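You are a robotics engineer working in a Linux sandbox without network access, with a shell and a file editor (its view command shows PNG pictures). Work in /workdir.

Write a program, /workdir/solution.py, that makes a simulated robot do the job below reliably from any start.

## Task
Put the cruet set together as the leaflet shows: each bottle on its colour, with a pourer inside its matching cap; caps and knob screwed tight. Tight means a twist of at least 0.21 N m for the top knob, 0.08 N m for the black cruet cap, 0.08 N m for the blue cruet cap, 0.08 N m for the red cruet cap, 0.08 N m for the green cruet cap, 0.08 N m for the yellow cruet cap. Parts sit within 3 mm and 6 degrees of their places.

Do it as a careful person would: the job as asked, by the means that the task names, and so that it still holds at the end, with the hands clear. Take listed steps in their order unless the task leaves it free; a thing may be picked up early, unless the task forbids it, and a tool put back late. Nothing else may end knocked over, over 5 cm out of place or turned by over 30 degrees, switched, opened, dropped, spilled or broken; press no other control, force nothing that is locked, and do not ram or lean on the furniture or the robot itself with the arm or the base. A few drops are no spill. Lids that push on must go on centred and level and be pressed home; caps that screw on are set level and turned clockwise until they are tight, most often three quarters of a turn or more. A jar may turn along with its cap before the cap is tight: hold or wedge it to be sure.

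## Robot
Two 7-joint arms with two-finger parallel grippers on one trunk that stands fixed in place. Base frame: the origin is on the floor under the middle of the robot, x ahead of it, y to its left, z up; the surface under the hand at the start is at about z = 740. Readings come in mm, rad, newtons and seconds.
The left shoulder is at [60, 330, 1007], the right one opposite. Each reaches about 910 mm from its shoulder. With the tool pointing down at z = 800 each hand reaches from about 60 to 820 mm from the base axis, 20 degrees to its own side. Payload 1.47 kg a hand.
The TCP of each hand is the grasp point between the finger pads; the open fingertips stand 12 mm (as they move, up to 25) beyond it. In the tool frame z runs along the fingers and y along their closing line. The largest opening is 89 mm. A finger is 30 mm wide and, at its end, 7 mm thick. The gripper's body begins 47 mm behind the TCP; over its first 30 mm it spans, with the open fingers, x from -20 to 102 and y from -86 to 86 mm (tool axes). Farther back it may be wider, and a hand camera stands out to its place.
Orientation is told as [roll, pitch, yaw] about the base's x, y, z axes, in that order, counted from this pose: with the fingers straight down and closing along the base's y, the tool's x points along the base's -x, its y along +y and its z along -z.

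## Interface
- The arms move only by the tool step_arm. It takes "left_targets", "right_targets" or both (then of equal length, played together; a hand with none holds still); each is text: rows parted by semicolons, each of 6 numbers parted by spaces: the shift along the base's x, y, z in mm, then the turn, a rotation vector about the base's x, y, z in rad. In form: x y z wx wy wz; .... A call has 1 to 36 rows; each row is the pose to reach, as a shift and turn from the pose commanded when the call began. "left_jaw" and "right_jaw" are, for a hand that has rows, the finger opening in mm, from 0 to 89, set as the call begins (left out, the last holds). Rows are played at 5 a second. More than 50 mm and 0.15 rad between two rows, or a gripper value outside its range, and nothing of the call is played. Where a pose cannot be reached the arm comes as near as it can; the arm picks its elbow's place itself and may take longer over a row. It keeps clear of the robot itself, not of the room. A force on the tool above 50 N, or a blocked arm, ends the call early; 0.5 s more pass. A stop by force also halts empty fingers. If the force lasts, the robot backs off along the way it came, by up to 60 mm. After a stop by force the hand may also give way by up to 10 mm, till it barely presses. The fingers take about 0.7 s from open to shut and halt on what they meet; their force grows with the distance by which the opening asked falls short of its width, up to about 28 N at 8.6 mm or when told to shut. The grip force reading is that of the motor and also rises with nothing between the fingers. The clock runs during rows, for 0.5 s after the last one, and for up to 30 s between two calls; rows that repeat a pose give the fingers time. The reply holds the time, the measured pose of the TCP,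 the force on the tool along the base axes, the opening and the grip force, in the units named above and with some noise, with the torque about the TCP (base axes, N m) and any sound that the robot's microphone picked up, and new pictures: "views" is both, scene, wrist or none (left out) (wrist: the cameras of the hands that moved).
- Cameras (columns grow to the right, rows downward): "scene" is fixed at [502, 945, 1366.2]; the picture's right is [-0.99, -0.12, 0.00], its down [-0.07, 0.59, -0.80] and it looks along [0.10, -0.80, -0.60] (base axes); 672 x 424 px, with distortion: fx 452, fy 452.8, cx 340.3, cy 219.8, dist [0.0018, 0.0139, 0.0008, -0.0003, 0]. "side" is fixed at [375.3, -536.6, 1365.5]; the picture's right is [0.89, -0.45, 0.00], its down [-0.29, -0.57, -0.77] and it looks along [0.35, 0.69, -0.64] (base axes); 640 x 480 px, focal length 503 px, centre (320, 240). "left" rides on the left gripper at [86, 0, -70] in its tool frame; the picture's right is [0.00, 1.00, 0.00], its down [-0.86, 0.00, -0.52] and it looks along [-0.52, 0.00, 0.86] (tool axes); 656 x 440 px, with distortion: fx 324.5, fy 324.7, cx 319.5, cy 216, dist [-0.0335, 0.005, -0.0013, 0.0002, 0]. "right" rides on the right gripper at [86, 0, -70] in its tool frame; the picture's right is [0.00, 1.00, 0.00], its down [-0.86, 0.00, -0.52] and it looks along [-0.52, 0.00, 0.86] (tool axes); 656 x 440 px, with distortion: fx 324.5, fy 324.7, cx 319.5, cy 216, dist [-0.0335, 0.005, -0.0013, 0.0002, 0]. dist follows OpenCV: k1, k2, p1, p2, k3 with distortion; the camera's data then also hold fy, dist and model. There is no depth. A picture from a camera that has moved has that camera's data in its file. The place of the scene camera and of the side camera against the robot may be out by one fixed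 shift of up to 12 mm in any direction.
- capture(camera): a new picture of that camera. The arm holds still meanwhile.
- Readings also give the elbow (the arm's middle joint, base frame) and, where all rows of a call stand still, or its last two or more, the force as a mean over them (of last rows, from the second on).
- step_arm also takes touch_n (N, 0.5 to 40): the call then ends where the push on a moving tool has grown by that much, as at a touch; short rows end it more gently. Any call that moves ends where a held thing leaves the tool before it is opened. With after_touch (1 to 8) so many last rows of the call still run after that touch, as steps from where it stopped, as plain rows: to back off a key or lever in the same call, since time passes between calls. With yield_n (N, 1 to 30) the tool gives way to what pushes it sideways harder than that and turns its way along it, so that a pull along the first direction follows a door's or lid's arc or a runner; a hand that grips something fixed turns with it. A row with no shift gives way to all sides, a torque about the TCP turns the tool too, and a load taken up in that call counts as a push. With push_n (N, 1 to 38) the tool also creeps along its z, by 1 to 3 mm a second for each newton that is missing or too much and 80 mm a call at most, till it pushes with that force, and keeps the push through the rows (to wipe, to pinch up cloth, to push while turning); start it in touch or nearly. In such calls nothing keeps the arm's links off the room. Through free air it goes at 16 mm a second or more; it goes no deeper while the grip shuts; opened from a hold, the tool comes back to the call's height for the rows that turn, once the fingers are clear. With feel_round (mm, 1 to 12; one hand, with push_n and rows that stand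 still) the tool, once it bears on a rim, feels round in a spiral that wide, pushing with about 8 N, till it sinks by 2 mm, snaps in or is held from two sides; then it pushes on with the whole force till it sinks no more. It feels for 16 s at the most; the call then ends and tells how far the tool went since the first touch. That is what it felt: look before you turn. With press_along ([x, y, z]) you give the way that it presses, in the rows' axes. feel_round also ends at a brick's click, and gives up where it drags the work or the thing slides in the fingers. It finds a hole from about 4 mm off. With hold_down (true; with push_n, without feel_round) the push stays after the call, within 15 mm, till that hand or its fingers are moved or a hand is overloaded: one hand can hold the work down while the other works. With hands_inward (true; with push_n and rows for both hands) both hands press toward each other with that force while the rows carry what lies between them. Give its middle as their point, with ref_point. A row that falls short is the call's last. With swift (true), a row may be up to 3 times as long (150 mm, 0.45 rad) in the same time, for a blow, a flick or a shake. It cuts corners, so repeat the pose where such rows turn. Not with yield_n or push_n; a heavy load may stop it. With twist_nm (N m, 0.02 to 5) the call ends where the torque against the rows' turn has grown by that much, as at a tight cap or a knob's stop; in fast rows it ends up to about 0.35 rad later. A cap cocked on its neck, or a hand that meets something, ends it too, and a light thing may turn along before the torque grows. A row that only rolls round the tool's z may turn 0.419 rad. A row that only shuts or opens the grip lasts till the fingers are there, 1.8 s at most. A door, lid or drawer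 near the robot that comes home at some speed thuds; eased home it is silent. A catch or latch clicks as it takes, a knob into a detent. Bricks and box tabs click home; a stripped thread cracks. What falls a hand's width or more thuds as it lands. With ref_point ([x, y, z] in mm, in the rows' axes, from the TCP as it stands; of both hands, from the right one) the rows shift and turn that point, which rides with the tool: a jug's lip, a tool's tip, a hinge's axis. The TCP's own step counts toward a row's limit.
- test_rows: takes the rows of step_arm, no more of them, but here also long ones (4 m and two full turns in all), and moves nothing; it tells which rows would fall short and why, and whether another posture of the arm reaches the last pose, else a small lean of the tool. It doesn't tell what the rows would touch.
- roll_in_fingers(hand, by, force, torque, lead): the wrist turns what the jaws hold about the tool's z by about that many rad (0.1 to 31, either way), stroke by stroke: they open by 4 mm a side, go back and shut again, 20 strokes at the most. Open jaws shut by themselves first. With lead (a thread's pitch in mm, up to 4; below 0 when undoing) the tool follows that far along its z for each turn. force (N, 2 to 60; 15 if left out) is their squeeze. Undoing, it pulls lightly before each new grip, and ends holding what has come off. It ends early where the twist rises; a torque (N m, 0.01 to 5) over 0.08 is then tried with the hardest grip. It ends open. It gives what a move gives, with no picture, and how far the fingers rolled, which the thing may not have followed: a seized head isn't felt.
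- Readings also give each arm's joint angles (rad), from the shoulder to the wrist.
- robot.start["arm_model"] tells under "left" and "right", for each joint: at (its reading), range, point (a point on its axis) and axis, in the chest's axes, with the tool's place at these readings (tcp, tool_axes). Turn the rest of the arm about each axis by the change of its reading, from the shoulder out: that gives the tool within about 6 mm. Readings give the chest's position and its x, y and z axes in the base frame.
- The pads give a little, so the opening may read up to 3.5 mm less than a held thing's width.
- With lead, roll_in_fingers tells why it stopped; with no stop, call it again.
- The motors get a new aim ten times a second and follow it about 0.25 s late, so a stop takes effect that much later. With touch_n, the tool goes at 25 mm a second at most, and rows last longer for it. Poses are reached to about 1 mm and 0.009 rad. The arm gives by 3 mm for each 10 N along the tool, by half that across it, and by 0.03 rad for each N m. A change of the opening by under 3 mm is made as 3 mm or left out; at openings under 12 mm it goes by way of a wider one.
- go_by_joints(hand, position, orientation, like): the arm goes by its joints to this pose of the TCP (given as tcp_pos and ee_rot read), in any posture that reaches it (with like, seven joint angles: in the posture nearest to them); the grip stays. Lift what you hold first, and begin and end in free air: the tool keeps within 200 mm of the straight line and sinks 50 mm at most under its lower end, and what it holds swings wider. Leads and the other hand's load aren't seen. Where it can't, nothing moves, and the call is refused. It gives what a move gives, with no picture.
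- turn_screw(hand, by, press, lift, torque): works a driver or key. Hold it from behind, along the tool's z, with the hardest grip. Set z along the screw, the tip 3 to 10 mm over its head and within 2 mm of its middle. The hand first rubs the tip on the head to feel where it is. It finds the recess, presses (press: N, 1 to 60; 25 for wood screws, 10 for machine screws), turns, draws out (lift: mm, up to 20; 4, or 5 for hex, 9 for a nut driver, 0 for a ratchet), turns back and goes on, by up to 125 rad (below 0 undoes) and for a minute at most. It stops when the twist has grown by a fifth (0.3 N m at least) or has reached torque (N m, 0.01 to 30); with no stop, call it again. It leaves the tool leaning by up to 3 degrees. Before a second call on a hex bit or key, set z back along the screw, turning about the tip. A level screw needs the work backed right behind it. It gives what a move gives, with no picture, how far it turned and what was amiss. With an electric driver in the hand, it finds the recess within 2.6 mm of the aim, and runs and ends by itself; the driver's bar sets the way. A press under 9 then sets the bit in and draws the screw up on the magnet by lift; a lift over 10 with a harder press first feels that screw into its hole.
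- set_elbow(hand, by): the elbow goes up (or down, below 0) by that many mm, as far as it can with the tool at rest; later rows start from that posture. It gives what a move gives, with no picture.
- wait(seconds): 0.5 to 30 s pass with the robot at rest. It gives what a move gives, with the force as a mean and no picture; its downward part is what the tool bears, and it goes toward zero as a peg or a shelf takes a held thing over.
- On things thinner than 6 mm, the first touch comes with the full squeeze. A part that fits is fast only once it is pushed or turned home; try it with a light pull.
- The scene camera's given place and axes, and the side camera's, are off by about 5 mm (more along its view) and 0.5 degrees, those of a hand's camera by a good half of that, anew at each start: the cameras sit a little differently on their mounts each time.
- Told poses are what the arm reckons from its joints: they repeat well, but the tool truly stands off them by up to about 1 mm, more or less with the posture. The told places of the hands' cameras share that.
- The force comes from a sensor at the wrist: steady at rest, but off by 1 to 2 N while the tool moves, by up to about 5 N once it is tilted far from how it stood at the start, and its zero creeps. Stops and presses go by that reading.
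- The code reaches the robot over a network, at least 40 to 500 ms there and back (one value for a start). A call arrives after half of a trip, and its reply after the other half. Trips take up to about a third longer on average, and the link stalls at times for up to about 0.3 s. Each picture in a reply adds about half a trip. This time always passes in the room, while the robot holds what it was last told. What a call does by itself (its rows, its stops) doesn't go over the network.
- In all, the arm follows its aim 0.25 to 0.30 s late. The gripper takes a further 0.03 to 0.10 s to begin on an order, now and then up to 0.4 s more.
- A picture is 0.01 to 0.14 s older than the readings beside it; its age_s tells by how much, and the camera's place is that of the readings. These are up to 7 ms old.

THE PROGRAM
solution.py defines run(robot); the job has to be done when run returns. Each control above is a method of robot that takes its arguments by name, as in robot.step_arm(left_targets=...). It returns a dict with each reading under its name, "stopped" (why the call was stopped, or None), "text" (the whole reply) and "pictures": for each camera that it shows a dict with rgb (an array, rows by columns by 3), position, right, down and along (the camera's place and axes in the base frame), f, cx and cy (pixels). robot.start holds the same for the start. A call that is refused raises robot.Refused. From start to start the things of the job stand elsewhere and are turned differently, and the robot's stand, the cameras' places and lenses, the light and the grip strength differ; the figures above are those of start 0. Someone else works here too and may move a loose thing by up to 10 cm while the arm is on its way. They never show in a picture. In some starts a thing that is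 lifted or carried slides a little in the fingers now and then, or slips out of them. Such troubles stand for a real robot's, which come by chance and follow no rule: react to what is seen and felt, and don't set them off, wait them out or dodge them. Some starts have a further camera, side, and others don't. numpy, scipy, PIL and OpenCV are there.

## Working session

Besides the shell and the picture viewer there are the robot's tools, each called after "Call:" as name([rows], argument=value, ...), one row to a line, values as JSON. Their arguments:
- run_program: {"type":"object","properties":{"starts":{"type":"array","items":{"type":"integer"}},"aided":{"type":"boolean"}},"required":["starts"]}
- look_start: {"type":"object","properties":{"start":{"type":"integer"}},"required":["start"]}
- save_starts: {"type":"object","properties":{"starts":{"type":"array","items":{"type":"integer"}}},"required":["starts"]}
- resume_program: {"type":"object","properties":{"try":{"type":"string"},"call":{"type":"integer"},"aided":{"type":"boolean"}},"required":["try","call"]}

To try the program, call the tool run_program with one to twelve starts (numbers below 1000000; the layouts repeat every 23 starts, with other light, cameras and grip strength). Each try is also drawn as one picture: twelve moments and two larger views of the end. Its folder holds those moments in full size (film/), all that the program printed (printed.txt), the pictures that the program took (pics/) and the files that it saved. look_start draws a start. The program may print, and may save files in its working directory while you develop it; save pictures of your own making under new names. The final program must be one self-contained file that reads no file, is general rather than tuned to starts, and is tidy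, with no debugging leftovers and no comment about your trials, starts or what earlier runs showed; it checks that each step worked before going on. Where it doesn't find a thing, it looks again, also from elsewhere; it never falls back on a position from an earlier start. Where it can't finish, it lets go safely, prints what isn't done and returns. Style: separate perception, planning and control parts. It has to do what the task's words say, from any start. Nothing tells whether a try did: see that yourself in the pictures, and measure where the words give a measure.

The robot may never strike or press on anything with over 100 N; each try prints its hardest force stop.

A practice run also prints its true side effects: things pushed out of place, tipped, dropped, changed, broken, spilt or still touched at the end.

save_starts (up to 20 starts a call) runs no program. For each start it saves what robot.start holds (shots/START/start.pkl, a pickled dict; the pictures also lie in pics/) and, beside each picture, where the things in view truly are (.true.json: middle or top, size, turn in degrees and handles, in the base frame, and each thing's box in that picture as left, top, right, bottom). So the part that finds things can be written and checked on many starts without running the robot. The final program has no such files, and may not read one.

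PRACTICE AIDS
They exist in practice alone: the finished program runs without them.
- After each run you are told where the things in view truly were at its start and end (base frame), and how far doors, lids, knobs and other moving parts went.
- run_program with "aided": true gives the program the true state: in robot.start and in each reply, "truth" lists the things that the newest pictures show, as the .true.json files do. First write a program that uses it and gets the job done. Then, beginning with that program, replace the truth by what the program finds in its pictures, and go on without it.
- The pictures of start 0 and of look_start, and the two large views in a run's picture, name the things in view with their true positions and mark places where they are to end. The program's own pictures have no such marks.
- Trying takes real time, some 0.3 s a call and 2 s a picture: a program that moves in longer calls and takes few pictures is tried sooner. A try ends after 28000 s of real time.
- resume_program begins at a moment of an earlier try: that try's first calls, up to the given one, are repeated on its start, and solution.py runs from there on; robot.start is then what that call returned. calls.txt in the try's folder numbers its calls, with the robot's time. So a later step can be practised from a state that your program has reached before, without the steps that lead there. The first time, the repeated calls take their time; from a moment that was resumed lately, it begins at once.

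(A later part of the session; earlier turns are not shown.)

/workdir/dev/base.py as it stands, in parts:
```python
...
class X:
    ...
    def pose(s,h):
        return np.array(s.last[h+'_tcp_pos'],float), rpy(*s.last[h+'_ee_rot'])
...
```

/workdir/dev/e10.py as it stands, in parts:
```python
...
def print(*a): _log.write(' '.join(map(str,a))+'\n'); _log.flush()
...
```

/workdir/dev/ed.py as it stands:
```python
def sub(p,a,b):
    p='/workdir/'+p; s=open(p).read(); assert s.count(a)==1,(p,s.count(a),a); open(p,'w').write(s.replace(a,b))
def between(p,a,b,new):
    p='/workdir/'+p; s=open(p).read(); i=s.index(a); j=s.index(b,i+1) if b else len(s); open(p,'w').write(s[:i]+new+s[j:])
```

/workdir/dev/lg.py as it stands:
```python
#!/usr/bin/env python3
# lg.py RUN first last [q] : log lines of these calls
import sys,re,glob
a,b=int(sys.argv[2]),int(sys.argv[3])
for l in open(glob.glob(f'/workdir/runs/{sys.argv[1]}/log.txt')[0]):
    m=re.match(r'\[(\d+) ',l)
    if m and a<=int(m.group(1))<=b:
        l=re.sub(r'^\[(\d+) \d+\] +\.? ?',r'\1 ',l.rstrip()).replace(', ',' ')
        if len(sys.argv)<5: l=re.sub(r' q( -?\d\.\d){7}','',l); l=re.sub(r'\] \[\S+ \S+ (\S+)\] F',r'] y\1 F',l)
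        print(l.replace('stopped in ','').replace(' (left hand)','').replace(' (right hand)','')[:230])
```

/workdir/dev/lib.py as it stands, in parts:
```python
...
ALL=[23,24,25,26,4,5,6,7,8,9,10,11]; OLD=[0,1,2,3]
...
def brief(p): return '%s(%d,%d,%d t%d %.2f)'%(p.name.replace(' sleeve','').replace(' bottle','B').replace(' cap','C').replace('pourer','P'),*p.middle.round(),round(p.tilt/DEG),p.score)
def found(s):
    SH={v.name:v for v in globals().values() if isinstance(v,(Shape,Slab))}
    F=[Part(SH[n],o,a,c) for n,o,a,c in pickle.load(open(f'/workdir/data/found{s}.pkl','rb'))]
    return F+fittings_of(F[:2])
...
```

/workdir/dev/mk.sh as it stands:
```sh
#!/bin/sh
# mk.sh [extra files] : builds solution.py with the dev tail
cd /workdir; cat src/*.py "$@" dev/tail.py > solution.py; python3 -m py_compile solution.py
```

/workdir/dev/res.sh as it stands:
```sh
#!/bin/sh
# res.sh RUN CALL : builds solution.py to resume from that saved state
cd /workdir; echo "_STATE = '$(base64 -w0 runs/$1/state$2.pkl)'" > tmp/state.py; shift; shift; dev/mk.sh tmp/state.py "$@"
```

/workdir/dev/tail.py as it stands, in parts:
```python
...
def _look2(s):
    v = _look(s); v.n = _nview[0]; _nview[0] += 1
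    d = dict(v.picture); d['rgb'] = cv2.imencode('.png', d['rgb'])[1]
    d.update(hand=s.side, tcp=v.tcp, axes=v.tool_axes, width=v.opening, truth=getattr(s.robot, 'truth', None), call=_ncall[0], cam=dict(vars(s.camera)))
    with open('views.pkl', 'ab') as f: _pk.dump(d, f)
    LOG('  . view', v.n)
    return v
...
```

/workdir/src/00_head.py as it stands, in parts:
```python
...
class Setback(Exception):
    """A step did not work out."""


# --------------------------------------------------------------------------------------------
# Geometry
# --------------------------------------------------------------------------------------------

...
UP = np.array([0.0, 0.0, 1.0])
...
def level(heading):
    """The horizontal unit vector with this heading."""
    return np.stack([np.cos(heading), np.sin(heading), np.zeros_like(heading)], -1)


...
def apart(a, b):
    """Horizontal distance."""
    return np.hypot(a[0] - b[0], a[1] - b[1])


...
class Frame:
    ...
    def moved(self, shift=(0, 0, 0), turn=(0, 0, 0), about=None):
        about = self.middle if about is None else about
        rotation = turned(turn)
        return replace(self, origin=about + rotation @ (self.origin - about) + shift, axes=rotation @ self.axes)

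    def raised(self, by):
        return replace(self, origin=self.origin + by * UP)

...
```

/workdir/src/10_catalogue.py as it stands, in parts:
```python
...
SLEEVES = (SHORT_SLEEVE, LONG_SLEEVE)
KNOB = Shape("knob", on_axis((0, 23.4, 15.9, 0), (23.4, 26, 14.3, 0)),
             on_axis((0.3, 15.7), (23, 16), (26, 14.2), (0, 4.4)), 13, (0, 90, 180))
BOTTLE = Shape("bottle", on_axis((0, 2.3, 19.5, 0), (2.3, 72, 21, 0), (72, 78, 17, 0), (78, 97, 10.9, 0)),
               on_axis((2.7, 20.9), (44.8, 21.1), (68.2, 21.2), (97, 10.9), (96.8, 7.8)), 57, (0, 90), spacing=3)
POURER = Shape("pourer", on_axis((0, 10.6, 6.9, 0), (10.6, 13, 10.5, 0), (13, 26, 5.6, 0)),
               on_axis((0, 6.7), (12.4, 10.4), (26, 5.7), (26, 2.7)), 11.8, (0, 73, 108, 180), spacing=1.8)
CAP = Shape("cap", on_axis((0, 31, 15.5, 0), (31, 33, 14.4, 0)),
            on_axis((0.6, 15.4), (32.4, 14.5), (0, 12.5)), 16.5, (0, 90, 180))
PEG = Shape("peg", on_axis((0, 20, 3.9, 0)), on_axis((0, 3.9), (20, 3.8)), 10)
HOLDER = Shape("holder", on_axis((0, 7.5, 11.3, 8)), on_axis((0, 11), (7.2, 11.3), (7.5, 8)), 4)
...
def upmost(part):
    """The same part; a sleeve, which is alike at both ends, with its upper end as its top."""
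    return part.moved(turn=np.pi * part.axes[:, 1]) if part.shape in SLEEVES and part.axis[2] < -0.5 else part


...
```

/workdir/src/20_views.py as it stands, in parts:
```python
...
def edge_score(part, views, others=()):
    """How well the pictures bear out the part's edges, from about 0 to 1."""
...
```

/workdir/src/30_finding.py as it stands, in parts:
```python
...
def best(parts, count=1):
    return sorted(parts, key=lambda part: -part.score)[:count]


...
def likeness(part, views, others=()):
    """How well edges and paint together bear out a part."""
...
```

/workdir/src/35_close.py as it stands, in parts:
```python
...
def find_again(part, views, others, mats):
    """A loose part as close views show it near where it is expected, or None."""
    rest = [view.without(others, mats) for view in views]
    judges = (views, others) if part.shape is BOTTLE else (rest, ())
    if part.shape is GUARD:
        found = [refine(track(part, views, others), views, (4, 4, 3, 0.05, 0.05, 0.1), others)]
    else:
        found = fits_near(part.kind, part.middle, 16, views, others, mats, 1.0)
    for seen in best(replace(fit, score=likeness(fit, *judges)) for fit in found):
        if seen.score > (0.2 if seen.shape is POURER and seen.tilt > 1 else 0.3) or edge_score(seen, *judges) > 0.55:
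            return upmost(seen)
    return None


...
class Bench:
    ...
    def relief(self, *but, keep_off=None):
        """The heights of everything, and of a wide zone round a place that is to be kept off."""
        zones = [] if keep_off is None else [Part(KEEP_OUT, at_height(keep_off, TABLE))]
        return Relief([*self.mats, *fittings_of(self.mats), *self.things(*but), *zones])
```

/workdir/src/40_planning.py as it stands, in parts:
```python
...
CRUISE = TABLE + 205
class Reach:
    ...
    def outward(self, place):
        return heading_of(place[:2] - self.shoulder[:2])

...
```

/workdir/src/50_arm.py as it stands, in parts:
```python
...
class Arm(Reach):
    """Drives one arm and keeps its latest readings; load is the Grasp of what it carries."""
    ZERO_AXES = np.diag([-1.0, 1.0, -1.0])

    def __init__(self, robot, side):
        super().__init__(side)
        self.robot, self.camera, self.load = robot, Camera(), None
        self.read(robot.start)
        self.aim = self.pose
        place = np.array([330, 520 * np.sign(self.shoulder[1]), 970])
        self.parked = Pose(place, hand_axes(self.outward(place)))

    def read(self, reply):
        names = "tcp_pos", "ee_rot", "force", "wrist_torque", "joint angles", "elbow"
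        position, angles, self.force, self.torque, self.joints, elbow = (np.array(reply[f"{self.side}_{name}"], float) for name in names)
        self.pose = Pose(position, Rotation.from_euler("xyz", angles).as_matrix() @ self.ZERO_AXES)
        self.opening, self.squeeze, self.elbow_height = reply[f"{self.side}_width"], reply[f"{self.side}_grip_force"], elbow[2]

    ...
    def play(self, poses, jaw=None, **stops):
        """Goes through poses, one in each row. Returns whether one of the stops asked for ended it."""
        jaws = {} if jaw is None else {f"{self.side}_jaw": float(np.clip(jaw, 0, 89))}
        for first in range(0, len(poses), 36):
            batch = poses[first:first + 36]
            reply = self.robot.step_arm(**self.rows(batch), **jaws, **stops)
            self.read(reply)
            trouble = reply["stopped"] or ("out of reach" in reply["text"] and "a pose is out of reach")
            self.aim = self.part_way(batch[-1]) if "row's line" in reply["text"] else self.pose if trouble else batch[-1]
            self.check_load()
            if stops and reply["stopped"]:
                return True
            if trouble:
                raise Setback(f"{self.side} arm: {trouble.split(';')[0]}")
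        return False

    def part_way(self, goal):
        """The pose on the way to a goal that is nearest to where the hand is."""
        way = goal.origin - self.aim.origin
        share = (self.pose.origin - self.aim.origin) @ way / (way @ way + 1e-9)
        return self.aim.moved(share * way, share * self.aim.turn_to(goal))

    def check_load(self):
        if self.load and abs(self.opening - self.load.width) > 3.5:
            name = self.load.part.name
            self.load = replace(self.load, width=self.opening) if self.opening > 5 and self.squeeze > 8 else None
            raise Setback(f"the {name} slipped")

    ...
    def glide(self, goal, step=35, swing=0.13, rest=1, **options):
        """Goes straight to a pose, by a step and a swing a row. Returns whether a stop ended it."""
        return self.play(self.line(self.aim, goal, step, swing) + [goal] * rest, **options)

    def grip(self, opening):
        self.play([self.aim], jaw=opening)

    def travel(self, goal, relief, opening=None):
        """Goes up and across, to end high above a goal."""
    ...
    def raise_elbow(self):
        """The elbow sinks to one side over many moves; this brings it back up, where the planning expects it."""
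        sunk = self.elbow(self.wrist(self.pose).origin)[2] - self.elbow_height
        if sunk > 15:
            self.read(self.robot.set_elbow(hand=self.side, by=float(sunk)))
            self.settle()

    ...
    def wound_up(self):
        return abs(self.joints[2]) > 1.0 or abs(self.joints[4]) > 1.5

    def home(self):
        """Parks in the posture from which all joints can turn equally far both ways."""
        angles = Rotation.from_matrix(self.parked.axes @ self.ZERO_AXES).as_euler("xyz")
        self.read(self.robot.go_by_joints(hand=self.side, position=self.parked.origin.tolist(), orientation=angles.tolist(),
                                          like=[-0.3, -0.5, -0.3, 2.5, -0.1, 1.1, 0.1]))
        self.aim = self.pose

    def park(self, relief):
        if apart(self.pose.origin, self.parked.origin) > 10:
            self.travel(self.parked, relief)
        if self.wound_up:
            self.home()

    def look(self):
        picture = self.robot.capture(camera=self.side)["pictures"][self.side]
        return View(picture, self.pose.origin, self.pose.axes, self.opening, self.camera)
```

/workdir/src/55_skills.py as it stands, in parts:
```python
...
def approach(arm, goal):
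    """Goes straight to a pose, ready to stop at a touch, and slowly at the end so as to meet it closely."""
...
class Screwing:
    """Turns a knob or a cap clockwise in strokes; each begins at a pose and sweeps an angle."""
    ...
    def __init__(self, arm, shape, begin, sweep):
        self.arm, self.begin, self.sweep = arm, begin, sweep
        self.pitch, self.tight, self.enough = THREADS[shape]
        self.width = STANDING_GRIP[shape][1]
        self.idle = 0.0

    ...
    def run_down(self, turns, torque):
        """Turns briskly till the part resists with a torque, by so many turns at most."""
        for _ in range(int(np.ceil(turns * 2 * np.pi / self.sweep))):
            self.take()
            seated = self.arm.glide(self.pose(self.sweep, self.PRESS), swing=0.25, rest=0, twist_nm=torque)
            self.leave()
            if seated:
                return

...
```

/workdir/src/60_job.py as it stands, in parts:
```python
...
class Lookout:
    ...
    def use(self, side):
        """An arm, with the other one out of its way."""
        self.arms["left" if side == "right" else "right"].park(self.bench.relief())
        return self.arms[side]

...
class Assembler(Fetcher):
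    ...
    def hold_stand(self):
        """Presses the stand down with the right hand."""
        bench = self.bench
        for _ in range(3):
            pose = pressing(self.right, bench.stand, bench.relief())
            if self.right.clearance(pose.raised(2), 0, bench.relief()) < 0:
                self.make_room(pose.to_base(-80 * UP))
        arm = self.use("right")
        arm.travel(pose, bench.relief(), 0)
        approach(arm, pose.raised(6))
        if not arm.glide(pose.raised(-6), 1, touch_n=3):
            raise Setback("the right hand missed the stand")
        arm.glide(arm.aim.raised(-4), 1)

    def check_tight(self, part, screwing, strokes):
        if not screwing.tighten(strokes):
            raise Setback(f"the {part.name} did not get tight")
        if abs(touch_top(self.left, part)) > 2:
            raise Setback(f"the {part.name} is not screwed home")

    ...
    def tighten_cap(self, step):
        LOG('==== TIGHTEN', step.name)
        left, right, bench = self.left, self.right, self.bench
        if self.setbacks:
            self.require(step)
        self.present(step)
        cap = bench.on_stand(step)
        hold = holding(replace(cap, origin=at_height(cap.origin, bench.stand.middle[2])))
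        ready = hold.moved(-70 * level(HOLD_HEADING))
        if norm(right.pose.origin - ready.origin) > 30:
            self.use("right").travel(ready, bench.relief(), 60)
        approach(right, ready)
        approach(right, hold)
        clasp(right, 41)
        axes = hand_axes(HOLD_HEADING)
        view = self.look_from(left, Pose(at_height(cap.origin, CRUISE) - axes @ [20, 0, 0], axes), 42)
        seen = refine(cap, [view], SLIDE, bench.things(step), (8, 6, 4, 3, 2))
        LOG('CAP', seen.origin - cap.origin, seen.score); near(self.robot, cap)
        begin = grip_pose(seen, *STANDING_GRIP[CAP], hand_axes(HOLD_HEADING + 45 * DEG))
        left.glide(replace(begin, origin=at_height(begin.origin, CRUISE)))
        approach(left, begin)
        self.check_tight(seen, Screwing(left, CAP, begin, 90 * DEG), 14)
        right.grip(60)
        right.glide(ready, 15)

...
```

View /workdir/tmp/a.png

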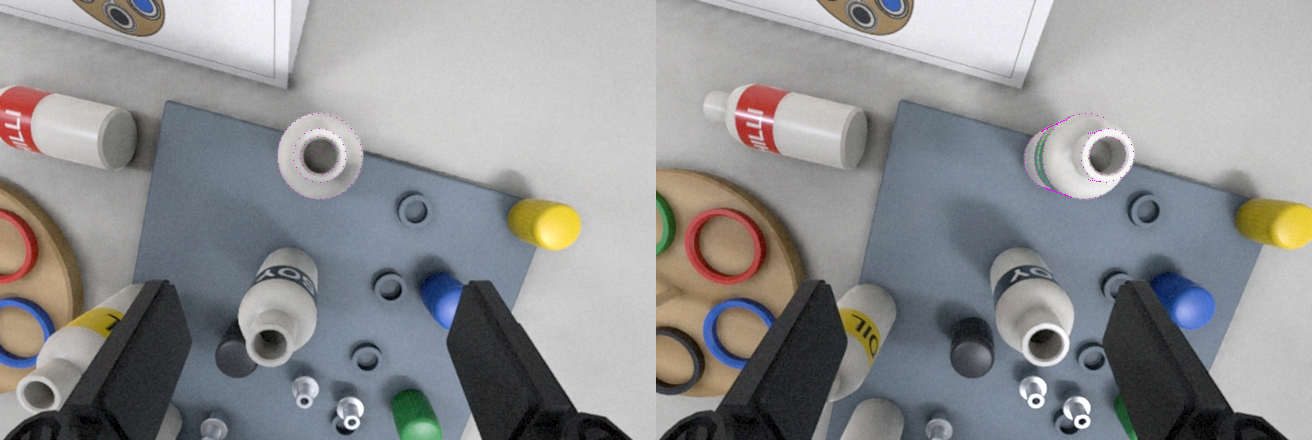

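```bash
cd /workdir; python3 dev/lg.py 023_start55 263 286 | cut -c1-200; echo; grep -h "GRASP" runs/02[123]*/log.txt | grep -v final | awk '{print}' | wc -l; for f in runs/02[0123]*/log.txt; do grep -A1 -E "INSPECT.*bottle\([^)]* t([4-9]|1[0-9]) " $f | grep INSPECT | cut -c1-150; done
```

```text
263 l 19 jaw=89 [796.4 220.2 847.9] y2.108 F [-0.9 -0.7 -0.9] T [0.03 -0.14 0.08] w 88.7
264 view 49
265 l 1  [796.5 220.3 849.7] y2.11 F [-0.9 -0.9 -1.2] T [0.05 -0.15 0.08] w 88.7
266 l 6 jaw=89 [722.3 160.8 862.9] y1.604 F [-1.1 0.2 -1.5] T [-0.05 -0.15 0.02] w 88.7
267 view 50
267 INSPECT red bottle(779.7,87.2,761.1 t90 h92.0 s0.73) -> red bottle(779.9,88.0,761.0 t90 h92.0 s0.77)
267 TRUTH red banded cruet [778.0 137.0 760.0] -178.0 90 [731.0 790.0]
268 test every row is in reach
268 GRASP left 6.5 54 [775.  142.8 774.8  -1.5   0.   -0.2] [405.6  -6.3 775.3  -0.7   0.    0. ]
269 l 10 jaw=54 [774.9 142.9 823.4] y1.604 F [-1.4 -0.1 -1.6] T [-0.02 -0.24 0.02] w 53.6
270 l 7 touch_n=4 [775.2 143.1 774.7] y1.604 F [-1.2 0.0 -1.4] T [-0.03 -0.2 0.02] w 53.6
271 l 1 jaw=0 [775.4 143.1 775.2] y1.604 F [-1.0 -0.1 -1.1] T [-0.01 -0.2 0.02] w 41.9
272 l 4  [775.0 142.9 799.4] y1.604 F [-1.3 0.0 -2.0] T [-0.03 -0.22 0.02] w 41.9
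273 l 26  [405.8 -5.8 824.0] y2.445 F [-1.1 -0.1 -1.7] T [-0.02 -0.15 0.02] w 41.6
274 l 1 touch_n=4 [405.9 -6.9 791.2] y2.444 F [-1.0 0.0 -1.7] T [-0.03 -0.13 0.02] w 41.6
275 l 17 touch_n=2.5 [406.2 -6.3 775.9] y2.445 F [-1.3 0.2 -1.0] T [-0.05 -0.18 0.02] w 41.6 ['row 15: TOUCH']
276 l 1 jaw=53.6 [406.2 -6.3 775.9] y2.445 F [-1.1 -0.1 -1.2] T [-0.01 -0.14 0.02] w 53.3
277 l 28  [330.4 520.2 970.6] y-2.529 F [-1.0 0.0 -1.3] T [-0.04 -0.14 0.02] w 53.3
278 test every row is in reach
279 r 20 jaw=89 [353.4 23.0 948.5] y-2.389 F [0.1 0.1 0.1] T [0.0 0.02 0.03] w 88.7
280 r 4 touch_n=4 [353.1 22.6 864.6] y-2.391 F [0.0 0.1 0.2] T [0.0 0.0 0.02] w 88.7
281 view 51
282 r 12 jaw=89 [390.5 8.3 865.1] y2.44 F [0.0 0.2 0.0] T [-0.02 0.0 0.02] w 88.7
283 view 52
284 r 4 jaw=89 [327.0 -1.5 852.6] y2.323 F [-0.2 -0.1 0.5] T [0.05 -0.01 0.03] w 88.7
285 view 53
285 INSPECT red bottle(448.6,-41.7,760.9 t90 h140.1 s0.77) -> None
285 TRUTH red banded cruet [448.0 35.0 761.0] 51.0 90 [732.0 790.0]
285 PRINT Setback on trying to fit the red bottle: the red bottle is not where it was
286 r 24  [329.4 -520.2 971.5] y2.531 F [-0.1 0.1 0.1] T [0.0 -0.01 0.02] w 88.7

139
[387 788] INSPECT blue bottle(392.1,59.6,742.2 t8 h-140.0 s0.76) -> blue bottle(396.1,62.4,739.7 t0 h-0.0 s0.78)
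[361 726] INSPECT red bottle(348.1,-98.4,742.6 t8 h20.1 s0.79) -> red bottle(350.2,-96.8,739.4 t0 h0.0 s0.74)
[343 785] INSPECT red bottle(410.1,-10.0,743.0 t8 h140.1 s0.75) -> red bottle(414.7,-13.1,740.1 t0 h-0.0 s0.77)
```

```bash
cd /workdir; python3 dev/sm.py '023_start46' | cut -c1-700; grep -n feel_round runs/023_start46/log.txt | head -2 | cut -c1-600; python3 dev/lg.py 023_start46 68 86 | cut -c1-200
```

```text
023_start46 S19/19 |58 short *err* h h h FEEL85 |91 guard !!101 left hand met something S18/18 |127 guard C(0.9 -1.0 -1.6 0.15) C(1.0 1.0 -3.5 0.24) C(0.7 -1.4 -2.8 0.21) h G-0.6 |179 knob h P6.20 |214 Tknob B0.36 G-0.6 |293 blueB *tilt* |611 P I(2 t73 0.47) R I(0 t73 0.43) R |675 blueC R h P5.50 |821 yellowC L *rim* h P5.70 |869 blackC I(33 t90 0.63) L |930 TblackC A0.07 B0.14 |957 TblueC A1.33 A-0.00 B0.02 B0.02 B0.02 B0.02 B0.03 B0.03 B0.03 B0.15 |1027 TredC A1.26 A0.01 B0.14 |1060 TgreenC A1.27 A0.00 B0.14 |1093 TyellowC A1.26 A-0.00 B0.01 B0.02 B-0.01 B0.00 B0.03 B0.02 B0.02 B0.14 !!1165 The cruet set is assembled. END 1165 2484 cpu 136
112:[85 177]   . l 3 feel_round=4 push_n=6 [420.0, 210.3, 856.1] [-0.004, 0.011, 2.78] F [-0.2, 0.4, 0.4] T [-0.05, -0.02, 0.0] w 17.0 q -0.4 -0.2 0.7 2.5 0.2 0.7 -0.2 ['the left tool went since the first touch: [-0.6, 0.4, -58.5]']
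68 l 1 jaw=0 [483.0 530.4 797.4] y-2.749 F [0.2 0.0 0.6] T [0.0 0.03 0.0] w 17.0
69 l 4  [482.9 530.6 822.3] y-2.749 F [0.2 0.2 0.1] T [-0.03 0.03 -0.01] w 17.0
69 FAULT err [-1. -0.  0.]
70 l 15  [378.5 224.9 957.6] y2.787 F [-0.2 0.3 0.0] T [-0.05 -0.03 -0.01] w 17.0
71 view 24
71 INHAND 0.0 short sleeve(376.8,226.5,910.1 t0 h-42.8 s0.79)
71 TRUTH short sleeve [378.0 225.0 928.0] -163.0 0 [910.0 946.0]
71 STAND stand(419.2,211.0,740.0 t0 h-15.9 s0.93) stand(419.2,211.0,740.0 t0 h-15.9 s0.93)
72 l 7  [421.3 209.2 951.6] y2.779 F [-0.1 0.3 0.3] T [-0.06 0.0 0.0] w 17.0
73 l 1 touch_n=4 [421.1 209.0 944.2] y2.787 F [0.1 0.2 0.2] T [-0.04 0.02 -0.01] w 17.0
74 l 36 touch_n=2.5 [420.9 209.3 937.0] y2.787 F [-0.1 0.3 0.1] T [-0.04 0.01 0.0] w 17.0 ['row 8: TOUCH']
75 l 36 touch_n=5 [421.1 209.2 937.0] y2.787 F [0.0 0.2 0.1] T [-0.03 0.01 0.0] w 17.0 ['row 4: TOUCH']
76 view 25
76 INHAND 0.0 short sleeve(419.3,210.5,889.5 t0 h-42.8 s0.79)
76 TRUTH short sleeve [420.0 210.0 908.0] -163.0 2 [889.0 926.0]
76 STAND stand(419.3,210.8,740.0 t0 h-15.9 s0.93) stand(419.3,210.8,740.0 t0 h-15.9 s0.93)
77 l 7 touch_n=3.5 [421.0 209.2 946.7] y2.787 F [0.2 0.0 0.3] T [0.01 0.03 -0.01] w 17.0
78 l 5  [379.0 224.8 957.5] y2.789 F [-0.1 0.3 0.4] T [-0.05 -0.01 -0.01] w 17.0
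79 view 26
79 INHAND 0.0 short sleeve(377.2,226.1,910.0 t0 h-42.7 s0.79)
79 TRUTH short sleeve [378.0 225.0 928.0] -163.0 2 [910.0 947.0]
79 STAND stand(419.1,210.9,740.0 t0 h-15.9 s0.93) stand(419.1,210.9,740.0 t0 h-15.9 s0.93)
80 l 7  [420.4 209.2 951.2] y2.787 F [0.2 0.3 0.4] T [-0.03 0.03 0.0] w 17.0
81 l 1 touch_n=4 [420.8 209.0 944.4] y2.787 F [-0.1 0.1 0.5] T [-0.02 0.0 0.0] w 17.0
82 l 36 touch_n=2.5 [420.5 209.3 935.6] y2.787 F [0.0 0.2 0.6] T [-0.03 0.02 0.0] w 17.0 ['row 9: TOUCH']
83 l 36 touch_n=5 [420.7 209.2 935.6] y2.787 F [0.0 0.0 0.5] T [-0.01 0.01 0.0] w 17.0 ['row 4: TOUCH']
84 view 27
84 INHAND 0.0 short sleeve(418.9,210.5,888.1 t0 h-42.8 s0.79)
84 TRUTH short sleeve [420.0 209.0 906.0] -163.0 3 [888.0 925.0]
84 STAND stand(419.2,210.8,740.0 t0 h-15.9 s0.93) stand(419.2,210.8,740.0 t0 h-15.9 s0.93)
85 l 3 feel_round=4 push_n=6 [420.0 210.3 856.1] y2.78 F [-0.2 0.4 0.4] T [-0.05 -0.02 0.0] w 17.0 ['the left tool went since the first touch: [-0.6 0.4 -58.5]']
86 l 8 touch_n=2.5 [419.9 210.1 847.5] y2.78 F [0.2 0.3 0.3] T [-0.04 0.03 -0.01] w 17.0
```

```bash
cd /workdir; for f in runs/0*/log.txt; do grep -H -B4 -E "slipped" $f | grep -E " \. [lr] |PRINT" | sed 's/F \[.*\] w/w/; s/ q .*[0-9] / /; s/runs\///; s/\/log.txt//' | cut -c1-210; done | head -80
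```

```text
022_start0-[237 523]   . l 6 touch_n=4 [509.2, 31.3, 859.0] [0.002, -0.002, 2.618] w 33.5 
022_start0-[238 524]   . l 1 jaw=0 [509.1, 31.2, 859.1] [0.003, -0.002, 2.618] w 21.8 
022_start0-[239 525]   . l 4  [509.3, 31.5, 883.7] [0.002, -0.002, 2.618] w 21.8 
022_start0-[240 527]   . l 11  [485.0, 86.6, 944.5] [-0.002, 0.0, 2.709] w 0.0 (left hand): the held thing left the tool']
022_start0:[240 527] PRINT Setback on trying to fit the blue bottle: the blue bottle slipped
022_start0-[609 1304]   . l 6 jaw=23.2 [384.9, -4.8, 812.7] [-0.002, -0.002, 2.356] w 22.6 N']
022_start0-[610 1307]   . l 6 touch_n=4 [384.4, -5.4, 780.5] [-0.002, -0.002, 2.356] w 22.6 N']
022_start0-[611 1308]   . l 1 jaw=0 [384.5, -5.5, 780.7] [-0.002, -0.002, 2.356] w 11.3 N']
022_start0-[612 1310]   . l 4  [384.8, -5.0, 805.6] [-0.002, -0.002, 2.356] w 0.0 (left hand): the held thing left the tool']
022_start0:[612 1310] PRINT Setback on trying to fit the pourer: the pourer slipped
022_start2-[41 85]   . l 6 touch_n=4 [593.0, 252.1, 888.5] [0.0, -0.002, 2.996] w 43.9 
022_start2-[42 86]   . l 1 jaw=0 [592.7, 251.8, 889.2] [-0.002, 0.0, 2.995] w 7.9 
022_start2-[43 88]   . l 4  [592.9, 251.8, 913.7] [-0.002, 0.002, 2.995] w 7.9 
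022_start2-[44 89]   . l 10  [548.0, 249.2, 937.8] [-0.002, 0.007, 2.997] w 0.0 (left hand): the held thing left the tool']
022_start2:[44 89] PRINT Setback on trying to set the stand up: the stand slipped
022_start5-[41 86]   . l 6 touch_n=4 [609.0, 260.7, 888.8] [0.002, 0.0, 3.013] w 43.7 
022_start5-[42 87]   . l 1 jaw=0 [608.8, 261.5, 888.8] [0.0, 0.0, 3.014] w 8.1 
022_start5-[43 89]   . l 4  [608.6, 261.1, 914.1] [0.002, 0.0, 3.013] w 8.1 
022_start5-[44 91]   . l 10  [458.5, 252.9, 936.4] [0.0, 0.005, 3.012] w 0.0 (left hand): the held thing left the tool']
022_start5:[44 91] PRINT Setback on trying to set the stand up: the stand slipped
023_start48-[67 152]   . l 6 touch_n=4 [455.0, 639.4, 787.2] [0.004, -0.002, -2.487] w 29.6 
023_start48-[68 153]   . l 1 jaw=0 [455.1, 639.3, 787.4] [0.004, -0.002, -2.487] w 17.9 
023_start48-[69 154]   . l 4  [454.9, 639.3, 811.6] [0.004, -0.002, -2.487] w 17.9 
023_start48-[70 157]   . l 18  [416.1, 469.3, 881.1] [-0.002, 0.002, -2.916] w 0.0 (left hand): the held thing left the tool']
023_start48:[70 157] PRINT Setback on trying to fit the short sleeve: the short sleeve slipped
023_start48-[333 784]   . l 6 touch_n=4 [542.1, 76.3, 859.2] [-0.002, 0.004, 2.618] w 34.1 
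023_start48-[334 785]   . l 1 jaw=0 [542.1, 76.3, 859.4] [-0.002, 0.004, 2.618] w 20.8 
023_start48-[335 787]   . l 4  [542.4, 76.4, 884.6] [-0.002, 0.004, 2.618] w 20.8 
023_start48-[336 788]   . l 12  [541.8, 76.1, 887.5] [-0.002, 0.004, 2.618] w 0.0 (left hand): the held thing left the tool']
023_start48:[336 788] PRINT Setback on trying to fit the blue bottle: the blue bottle slipped
023_start54-[180 372]   . l 6 touch_n=4 [509.8, 275.1, 782.4] [-0.001, 0.0, 3.018] w 44.0 
023_start54-[181 373]   . l 1 jaw=0 [509.8, 275.1, 782.5] [-0.002, 0.0, 3.009] w 31.6 
023_start54-[182 374]   . l 4  [508.8, 275.3, 807.4] [-0.002, 0.0, 3.009] w 31.6 
023_start54-[183 376]   . l 11  [457.5, 212.8, 871.7] [-0.002, -0.002, 2.824] w 0.0 (left hand): the held thing left the tool']
023_start54:[183 376] PRINT Setback on trying to fit the knob: the knob slipped
023_start54-[610 1259]   . r 6 touch_n=4 [633.2, -231.1, 790.2] [0.004, -0.005, -2.883] w 23.6 
023_start54-[611 1260]   . r 1 jaw=0 [633.1, -231.2, 790.2] [-0.003, 0.0, -2.883] w 12.0 
023_start54-[612 1262]   . r 4  [632.8, -230.5, 815.0] [-0.003, 0.0, -2.883] w 12.0 
023_start54-[613 1263]   . r 16  [546.2, -188.9, 829.2] [0.005, 0.005, -2.75] w 0.0 (right hand): the held thing left the tool']
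023_start54:[613 1263] PRINT Setback on trying to fit the pourer: the pourer slipped
023_start57-[421 936]   . l 6 touch_n=4 [422.2, -80.3, 848.2] [-0.003, -0.002, 2.36] w 34.0 
023_start57-[422 937]   . l 1 jaw=0 [422.3, -80.2, 848.3] [-0.001, -0.002, 2.36] w 21.9 
023_start57-[423 938]   . l 4  [422.1, -79.8, 873.9] [-0.003, -0.002, 2.36] w 21.9 
023_start57-[424 940]   . l 19  [421.7, -27.8, 972.0] [0.002, 0.002, 2.288] w 0.0 (left hand): the held thing left the tool']
023_start57:[424 940] PRINT Setback on trying to fit the black bottle: the black bottle slipped
```

```bash
cd /workdir; cat > tmp/e.py <<'E'
exec(open('dev/ed.py').read())
sub('src/00_head.py','''    """A step did not work out."""
''','''    """A step did not work out."""


class OutOfReach(Setback):
    """An arm did not get to a pose because of its own limits."""
''')
sub('src/35_close.py','''    for seen in best(replace(fit, score=likeness(fit, *judges)) for fit in found):
        if seen.score > (0.2 if seen.shape is POURER and seen.tilt > 1 else 0.3) or edge_score(seen, *judges) > 0.55:
            return upmost(seen)
    return None
''','''    for seen in best(replace(fit, score=max(likeness(fit, *judges), 0.55 * edge_score(fit, *judges))) for fit in found):
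        if seen.score > (0.2 if seen.shape is POURER and seen.tilt > 1 else 0.3):
            return upmost(seen)
    return None
''')
sub('src/50_arm.py','''            trouble = reply["stopped"] or ("out of reach" in reply["text"] and "a pose is out of reach")
            self.aim = self.part_way(batch[-1]) if "row's line" in reply["text"] else self.pose if trouble else batch[-1]
            self.check_load()
            if stops and reply["stopped"]:
                return True
            if trouble:
                raise Setback(f"{self.side} arm: {trouble.split(';')[0]}")
        return False
''','''            fell_short = "out of reach" in reply["text"]
            if "row's line" in reply["text"]:
                self.aim = self.part_way(batch[-1])
            else:
                self.aim = self.pose if reply["stopped"] or fell_short or "push_n" in stops else batch[-1]
            self.check_load()
            if reply["stopped"] and stops:
                return True
            if reply["stopped"]:
                raise Setback(f"{self.side} arm: {reply['stopped'].split(';')[0]}")
            if fell_short:
                raise OutOfReach(f"the {self.side} arm fell short of a pose")
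        return False
''')
sub('src/50_arm.py','''        return abs(self.joints[2]) > 1.0 or abs(self.joints[4]) > 1.5
''','''        return abs(self.joints[2]) > 0.8 or abs(self.joints[4]) > 1.5
''')
sub('src/50_arm.py','''                                          like=[-0.3, -0.5, -0.3, 2.5, -0.1, 1.1, 0.1]))''','''                                          like=self.HOME.tolist()))''')
sub('src/50_arm.py','''    ZERO_AXES = np.diag([-1.0, 1.0, -1.0])
''','''    ZERO_AXES = np.diag([-1.0, 1.0, -1.0])
    HOME = np.array([-0.4, -0.5, -0.2, 2.5, -0.1, 1.1, 0.1])  # joint angles
''')
between('src/50_arm.py','    def park(self','    def look(','''    def park(self, relief):
        try:
            if apart(self.pose.origin, self.parked.origin) > 10:
                self.travel(self.parked, relief)
        except OutOfReach:
            self.climb()
        if abs(self.joints - self.HOME).max() > 0.45:
            self.home()

    def climb(self):
        """Rises above everything, bit by bit, when a joint is at its end."""
        for _ in range(20):
            if self.pose.origin[2] > CRUISE + 20:
                return
            with suppress(OutOfReach):
                self.glide(self.pose.moved(35 * UP - 8 * level(self.outward(self.pose.origin))), 40, rest=0)
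        raise Setback(f"the {self.side} arm cannot rise")

''')
sub('src/60_job.py','''        arm.travel(pose, bench.relief(), 0)
        approach(arm, pose.raised(6))''','''        arm.travel(pose, bench.relief(), 0)
        arm.raise_elbow()
        approach(arm, pose.raised(6))''')
sub('src/60_job.py','''            self.use("right").travel(ready, bench.relief(), 60)
''','''            self.use("right").travel(ready, bench.relief(), 60)
            right.raise_elbow()
''')
E
python3 tmp/e.py; grep -h " \. [lr] 1 \[\| \. [lr] 1  " runs/023_start46/log.txt | head -0; grep -B1 -A1 "go_by_joints" runs/023_start54/calls.txt | head -20; for f in runs/023*/log.txt; do grep -E " \. [lr] 1 +\[3(29|30)\.[0-9], -?5(19|20)" $f | sed 's/.* \. \([lr]\).* q/\1/' | cut -c1-40; done | sort | uniq -c | sort -rn | head
```

```text
1 4.1 s go_by_joints
2 7.7 s go_by_joints
3 9.7 s step_arm
--
170 351.7 s step_arm
171 355.5 s go_by_joints
172 355.7 s test_rows
--
516 1065.3 s step_arm
517 1069.1 s go_by_joints
518 1069.8 s test_rows
--
917 1918.7 s step_arm
918 1922.5 s go_by_joints
919 1927.8 s test_rows
--
1245 2562.1 s step_arm
1246 2565.8 s go_by_joints
1247 2572.2 s step_arm
--
     23 l -0.3 -0.5 -0.3 2.5 -0.1 1.1 0.1 
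     15 r -0.3 -0.5 -0.3 2.5 -0.1 1.1 0.1 
      1 l -0.3 -0.5 -0.3 2.5 -0.2 1.1 0.1 
      1 l -0.3 -0.5 -0.2 2.5 -0.1 1.1 0.1 
```

```bash
cd /workdir; python3 dev/sm.py '023_start53' | cut -c1-900; grep -n "FAULT\|PLAN" runs/023_start5[34]/log.txt runs/023_start4[689]/log.txt | cut -c1-150; ls runs/023_start53/state*.pkl | tail -8; grep -h PROUD runs/02[23]*/log.txt | awk '{printf "%.1f\n",$4}' | sort -n | uniq -c | tr '\n' ';' | tr -s ' '
```

```text
023_start53 S19/19 |81 guard h G-0.1 |126 knob h P6.00 |161 Tknob B0.46 G-0.2 |229 blueB *tilt* |398 P e |452 P R *rim* h P6.70 !!500 pourer sat askew S8/8 |532 P P-3.90 |615 P I(none) !!622 pourer is not where it was S6/6 |650 P P-3.60 I(2 t108 0.35) R I(1 t73 0.43) R |729 blueC I(33 t90 0.76) e L I(3 t1 0.82) *drop* !!762 dropped S5/5 |788 blueC P-3.70 I(32 t90 0.72) L |861 redC e |903 greenC e R *cock* h P3.50 |961 yellowC e R |1019 blackC e R h P2.90 |1072 TredC A0.63 A0.01 !!1089 right hand met something S0/0 |1115 TredC A0.01 !!1129 right hand met something S0/0 |1155 TredC A0.01 !!1169 right hand met something S0/0 |1195 TredC A0.01 !!1209 right hand met something S0/0 |1235 TredC A0.01 !!1249 right hand met something S0/0 |1275 TredC A0.01 !!1289 right hand met something !!1290 tighten red cap; tighten green cap; tighten yellow cap; tighten black  END 1290 2971 cpu 283
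runs/023_start53/log.txt:1:[0 0] PLAN [(4, 'tilt'), (11, 'rim'), (16, 'cock'), (14, 'drop')] False
runs/023_start53/log.txt:313:[240 532] FAULT tilt [ 0.3 -1.   0. ]
runs/023_start53/log.txt:628:[480 1063] FAULT rim [-0.3  1.   0. ]
runs/023_start53/log.txt:973:[759 1714] FAULT drop [0.9 0.3 0. ]
runs/023_start53/log.txt:1176:[932 2106] FAULT cock [0.9 0.5 0. ]
runs/023_start54/log.txt:1:[0 0] PLAN [] True
runs/023_start54/log.txt:1560:[1247 2572] FAULT strip
runs/023_start46/log.txt:1:[0 0] PLAN [(4, 'tilt'), (17, 'rim'), (0, 'err')] False
runs/023_start46/log.txt:84:[69 144] FAULT err [-1. -0.  0.]
runs/023_start46/log.txt:404:[304 626] FAULT tilt [1.  0.1 0. ]
runs/023_start46/log.txt:1094:[848 1760] FAULT rim [-0.8  0.7  0. ]
runs/023_start48/log.txt:1:[0 0] PLAN [(11, 'rim'), (14, 'rim'), (3, 'err')] True
runs/023_start48/log.txt:298:[222 529] FAULT err [0.5 0.9 0. ]
runs/023_start48/log.txt:814:[634 1428] FAULT rim [1.  0.2 0. ]
runs/023_start48/log.txt:1119:[879 2003] FAULT rim [0.6 0.8 0. ]
runs/023_start48/log.txt:1641:[1308 2984] FAULT strip
runs/023_start49/log.txt:1:[0 0] PLAN [(12, 'rim'), (18, 'drop'), (0, 'err')] False
runs/023_start49/log.txt:104:[86 170] FAULT err [0.9 0.5 0. ]
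runs/023_start49/log.txt:771:[583 1144] FAULT rim [-1.  0.  0.]
runs/023_start49/log.txt:1140:[887 1828] FAULT drop [1.  0.3 0. ]
runs/023_start53/state615.pkl
runs/023_start53/state650.pkl
runs/023_start53/state729.pkl
runs/023_start53/state788.pkl
runs/023_start53/state81.pkl
runs/023_start53/state861.pkl
runs/023_start53/state903.pkl
runs/023_start53/state961.pkl
 1 -4.9; 1 -4.4; 1 -4.3; 3 -4.2; 5 -4.1; 6 -4.0; 5 -3.9; 2 -3.8; 1 -3.7; 2 -3.6; 1 -3.5; 1 -2.3; 4 -0.4; 11 -0.3; 25 -0.2; 22 -0.1; 1 -0.0; 23 0.0; 24 0.1; 13 0.2; 20 0.3; 20 0.4; 11 0.5; 8 0.6; 3 0.7; 1 1.9; 1 2.9; 1 3.5; 1 4.5; 1 5.5; 1 5.7; 3 5.9; 3 6.0; 1 6.1; 1 6.2; 1 6.7; 1 7.6;
```

```bash
cd /workdir; cat > tmp/e.py <<'E'
exec(open('dev/ed.py').read())
sub('src/55_skills.py','''        self.arm, self.begin, self.sweep = arm, begin, sweep
''','''        self.arm, self.shape, self.begin, self.sweep = arm, shape, begin, sweep
''')
sub('src/55_skills.py','np.ceil(turns * 2 * np.pi / self.sweep)','np.ceil(turns * 2 * np.pi / abs(self.sweep))')
sub('src/55_skills.py','''                return True
        return False


def touch_top''','''                return True
        return False

    def undo(self, turns):
        """Turns back, so that a part that is cocked on its thread comes free and settles."""
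        self.arm.grip(self.width + 12)
        approach(self.arm, self.begin)
        Screwing(self.arm, self.shape, self.pose(self.sweep, 0), -self.sweep).run_down(turns, 3 * self.enough)


def touch_top''')
sub('src/60_job.py','''        if abs(touch_top(self.left, part)) > 2:
            raise''','''        if touch_top(self.left, part) > 1.6:
            screwing.undo(1.5)
            raise''')
E
python3 tmp/e.py; ls runs/023_start53/state1072.pkl; dev/res.sh 023_start53 1072
```

```text
runs/023_start53/state1072.pkl
```

Call:
resume_program(try="023_start53", call=1072, aided=true)

```text
start 53: the program ran to its end; ended at 2898 s after 218 calls; force stops 0; side effects: none; picture: runs/025_start53/film.png
truly, at the start (base frame, mm): cruet stand middle [639.0, 201.0, 815.0], turned -101.0 degrees; short sleeve middle [500.0, 557.0, 768.0], turned -87.0 degrees; long sleeve middle [457.0, 587.0, 773.0], turned 140.0 degrees; ring guard middle [649.0, 538.0, 760.0], turned 1.0 degrees; black banded cruet middle [558.0, -204.0, 798.0], turned 120.0 degrees; pourer middle [648.0, -85.0, 763.0], turned -15.0 degrees; blue banded cruet middle [515.0, 30.0, 798.0], turned -90.0 degrees; pourer middle [613.0, -39.0, 763.0], turned -40.0 degrees; red banded cruet middle [676.0, 32.0, 798.0], turned -66.0 degrees; pourer middle [753.0, -18.0, 763.0], turned -117.0 degrees; green banded cruet middle [522.0, -74.0, 798.0], turned 174.0 degrees; pourer middle [570.0, -48.0, 763.0], turned 175.0 degrees; yellow banded cruet middle [615.0, 30.0, 798.0], turned -90.0 degrees; pourer middle [747.0, -81.0, 763.0], turned 107.0 degrees; top knob middle [510.0, 375.0, 763.0], turned 90.0 degrees; black cruet cap middle [584.0, -130.0, 766.0], turned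 121.0 degrees
truly, at the end (base frame, mm): cruet stand middle [402.0, 201.0, 815.0], turned -67.0 degrees; short sleeve middle [402.0, 201.0, 774.0], turned -84.0 degrees; long sleeve middle [403.0, 200.0, 845.0], turned 146.0 degrees; ring guard middle [403.0, 195.0, 802.0], turned 5.0 degrees; black banded cruet middle [350.0, 179.0, 804.0], turned -163.0 degrees; pourer middle [434.0, 251.0, 855.0], turned -54.0 degrees; blue banded cruet middle [406.0, 143.0, 804.0], turned -166.0 degrees; pourer middle [459.0, 187.0, 855.0], turned 3.0 degrees; red banded cruet middle [459.0, 187.0, 804.0], turned -33.0 degrees; pourer middle [365.0, 245.0, 855.0], turned -108.0 degrees; green banded cruet middle [433.0, 251.0, 804.0], turned 174.0 degrees; pourer middle [406.0, 143.0, 855.0], turned 105.0 degrees; yellow banded cruet middle [365.0, 245.0, 804.0], turned -89.0 degrees; pourer middle [350.0, 180.0, 855.0], turned -146.0 degrees; top knob middle [402.0, 201.0, 891.0], turned 85.0 degrees; black cruet cap middle [350.0, 179.0, 856.0], turned -153.0 degrees
The cruet set is assembled.
```

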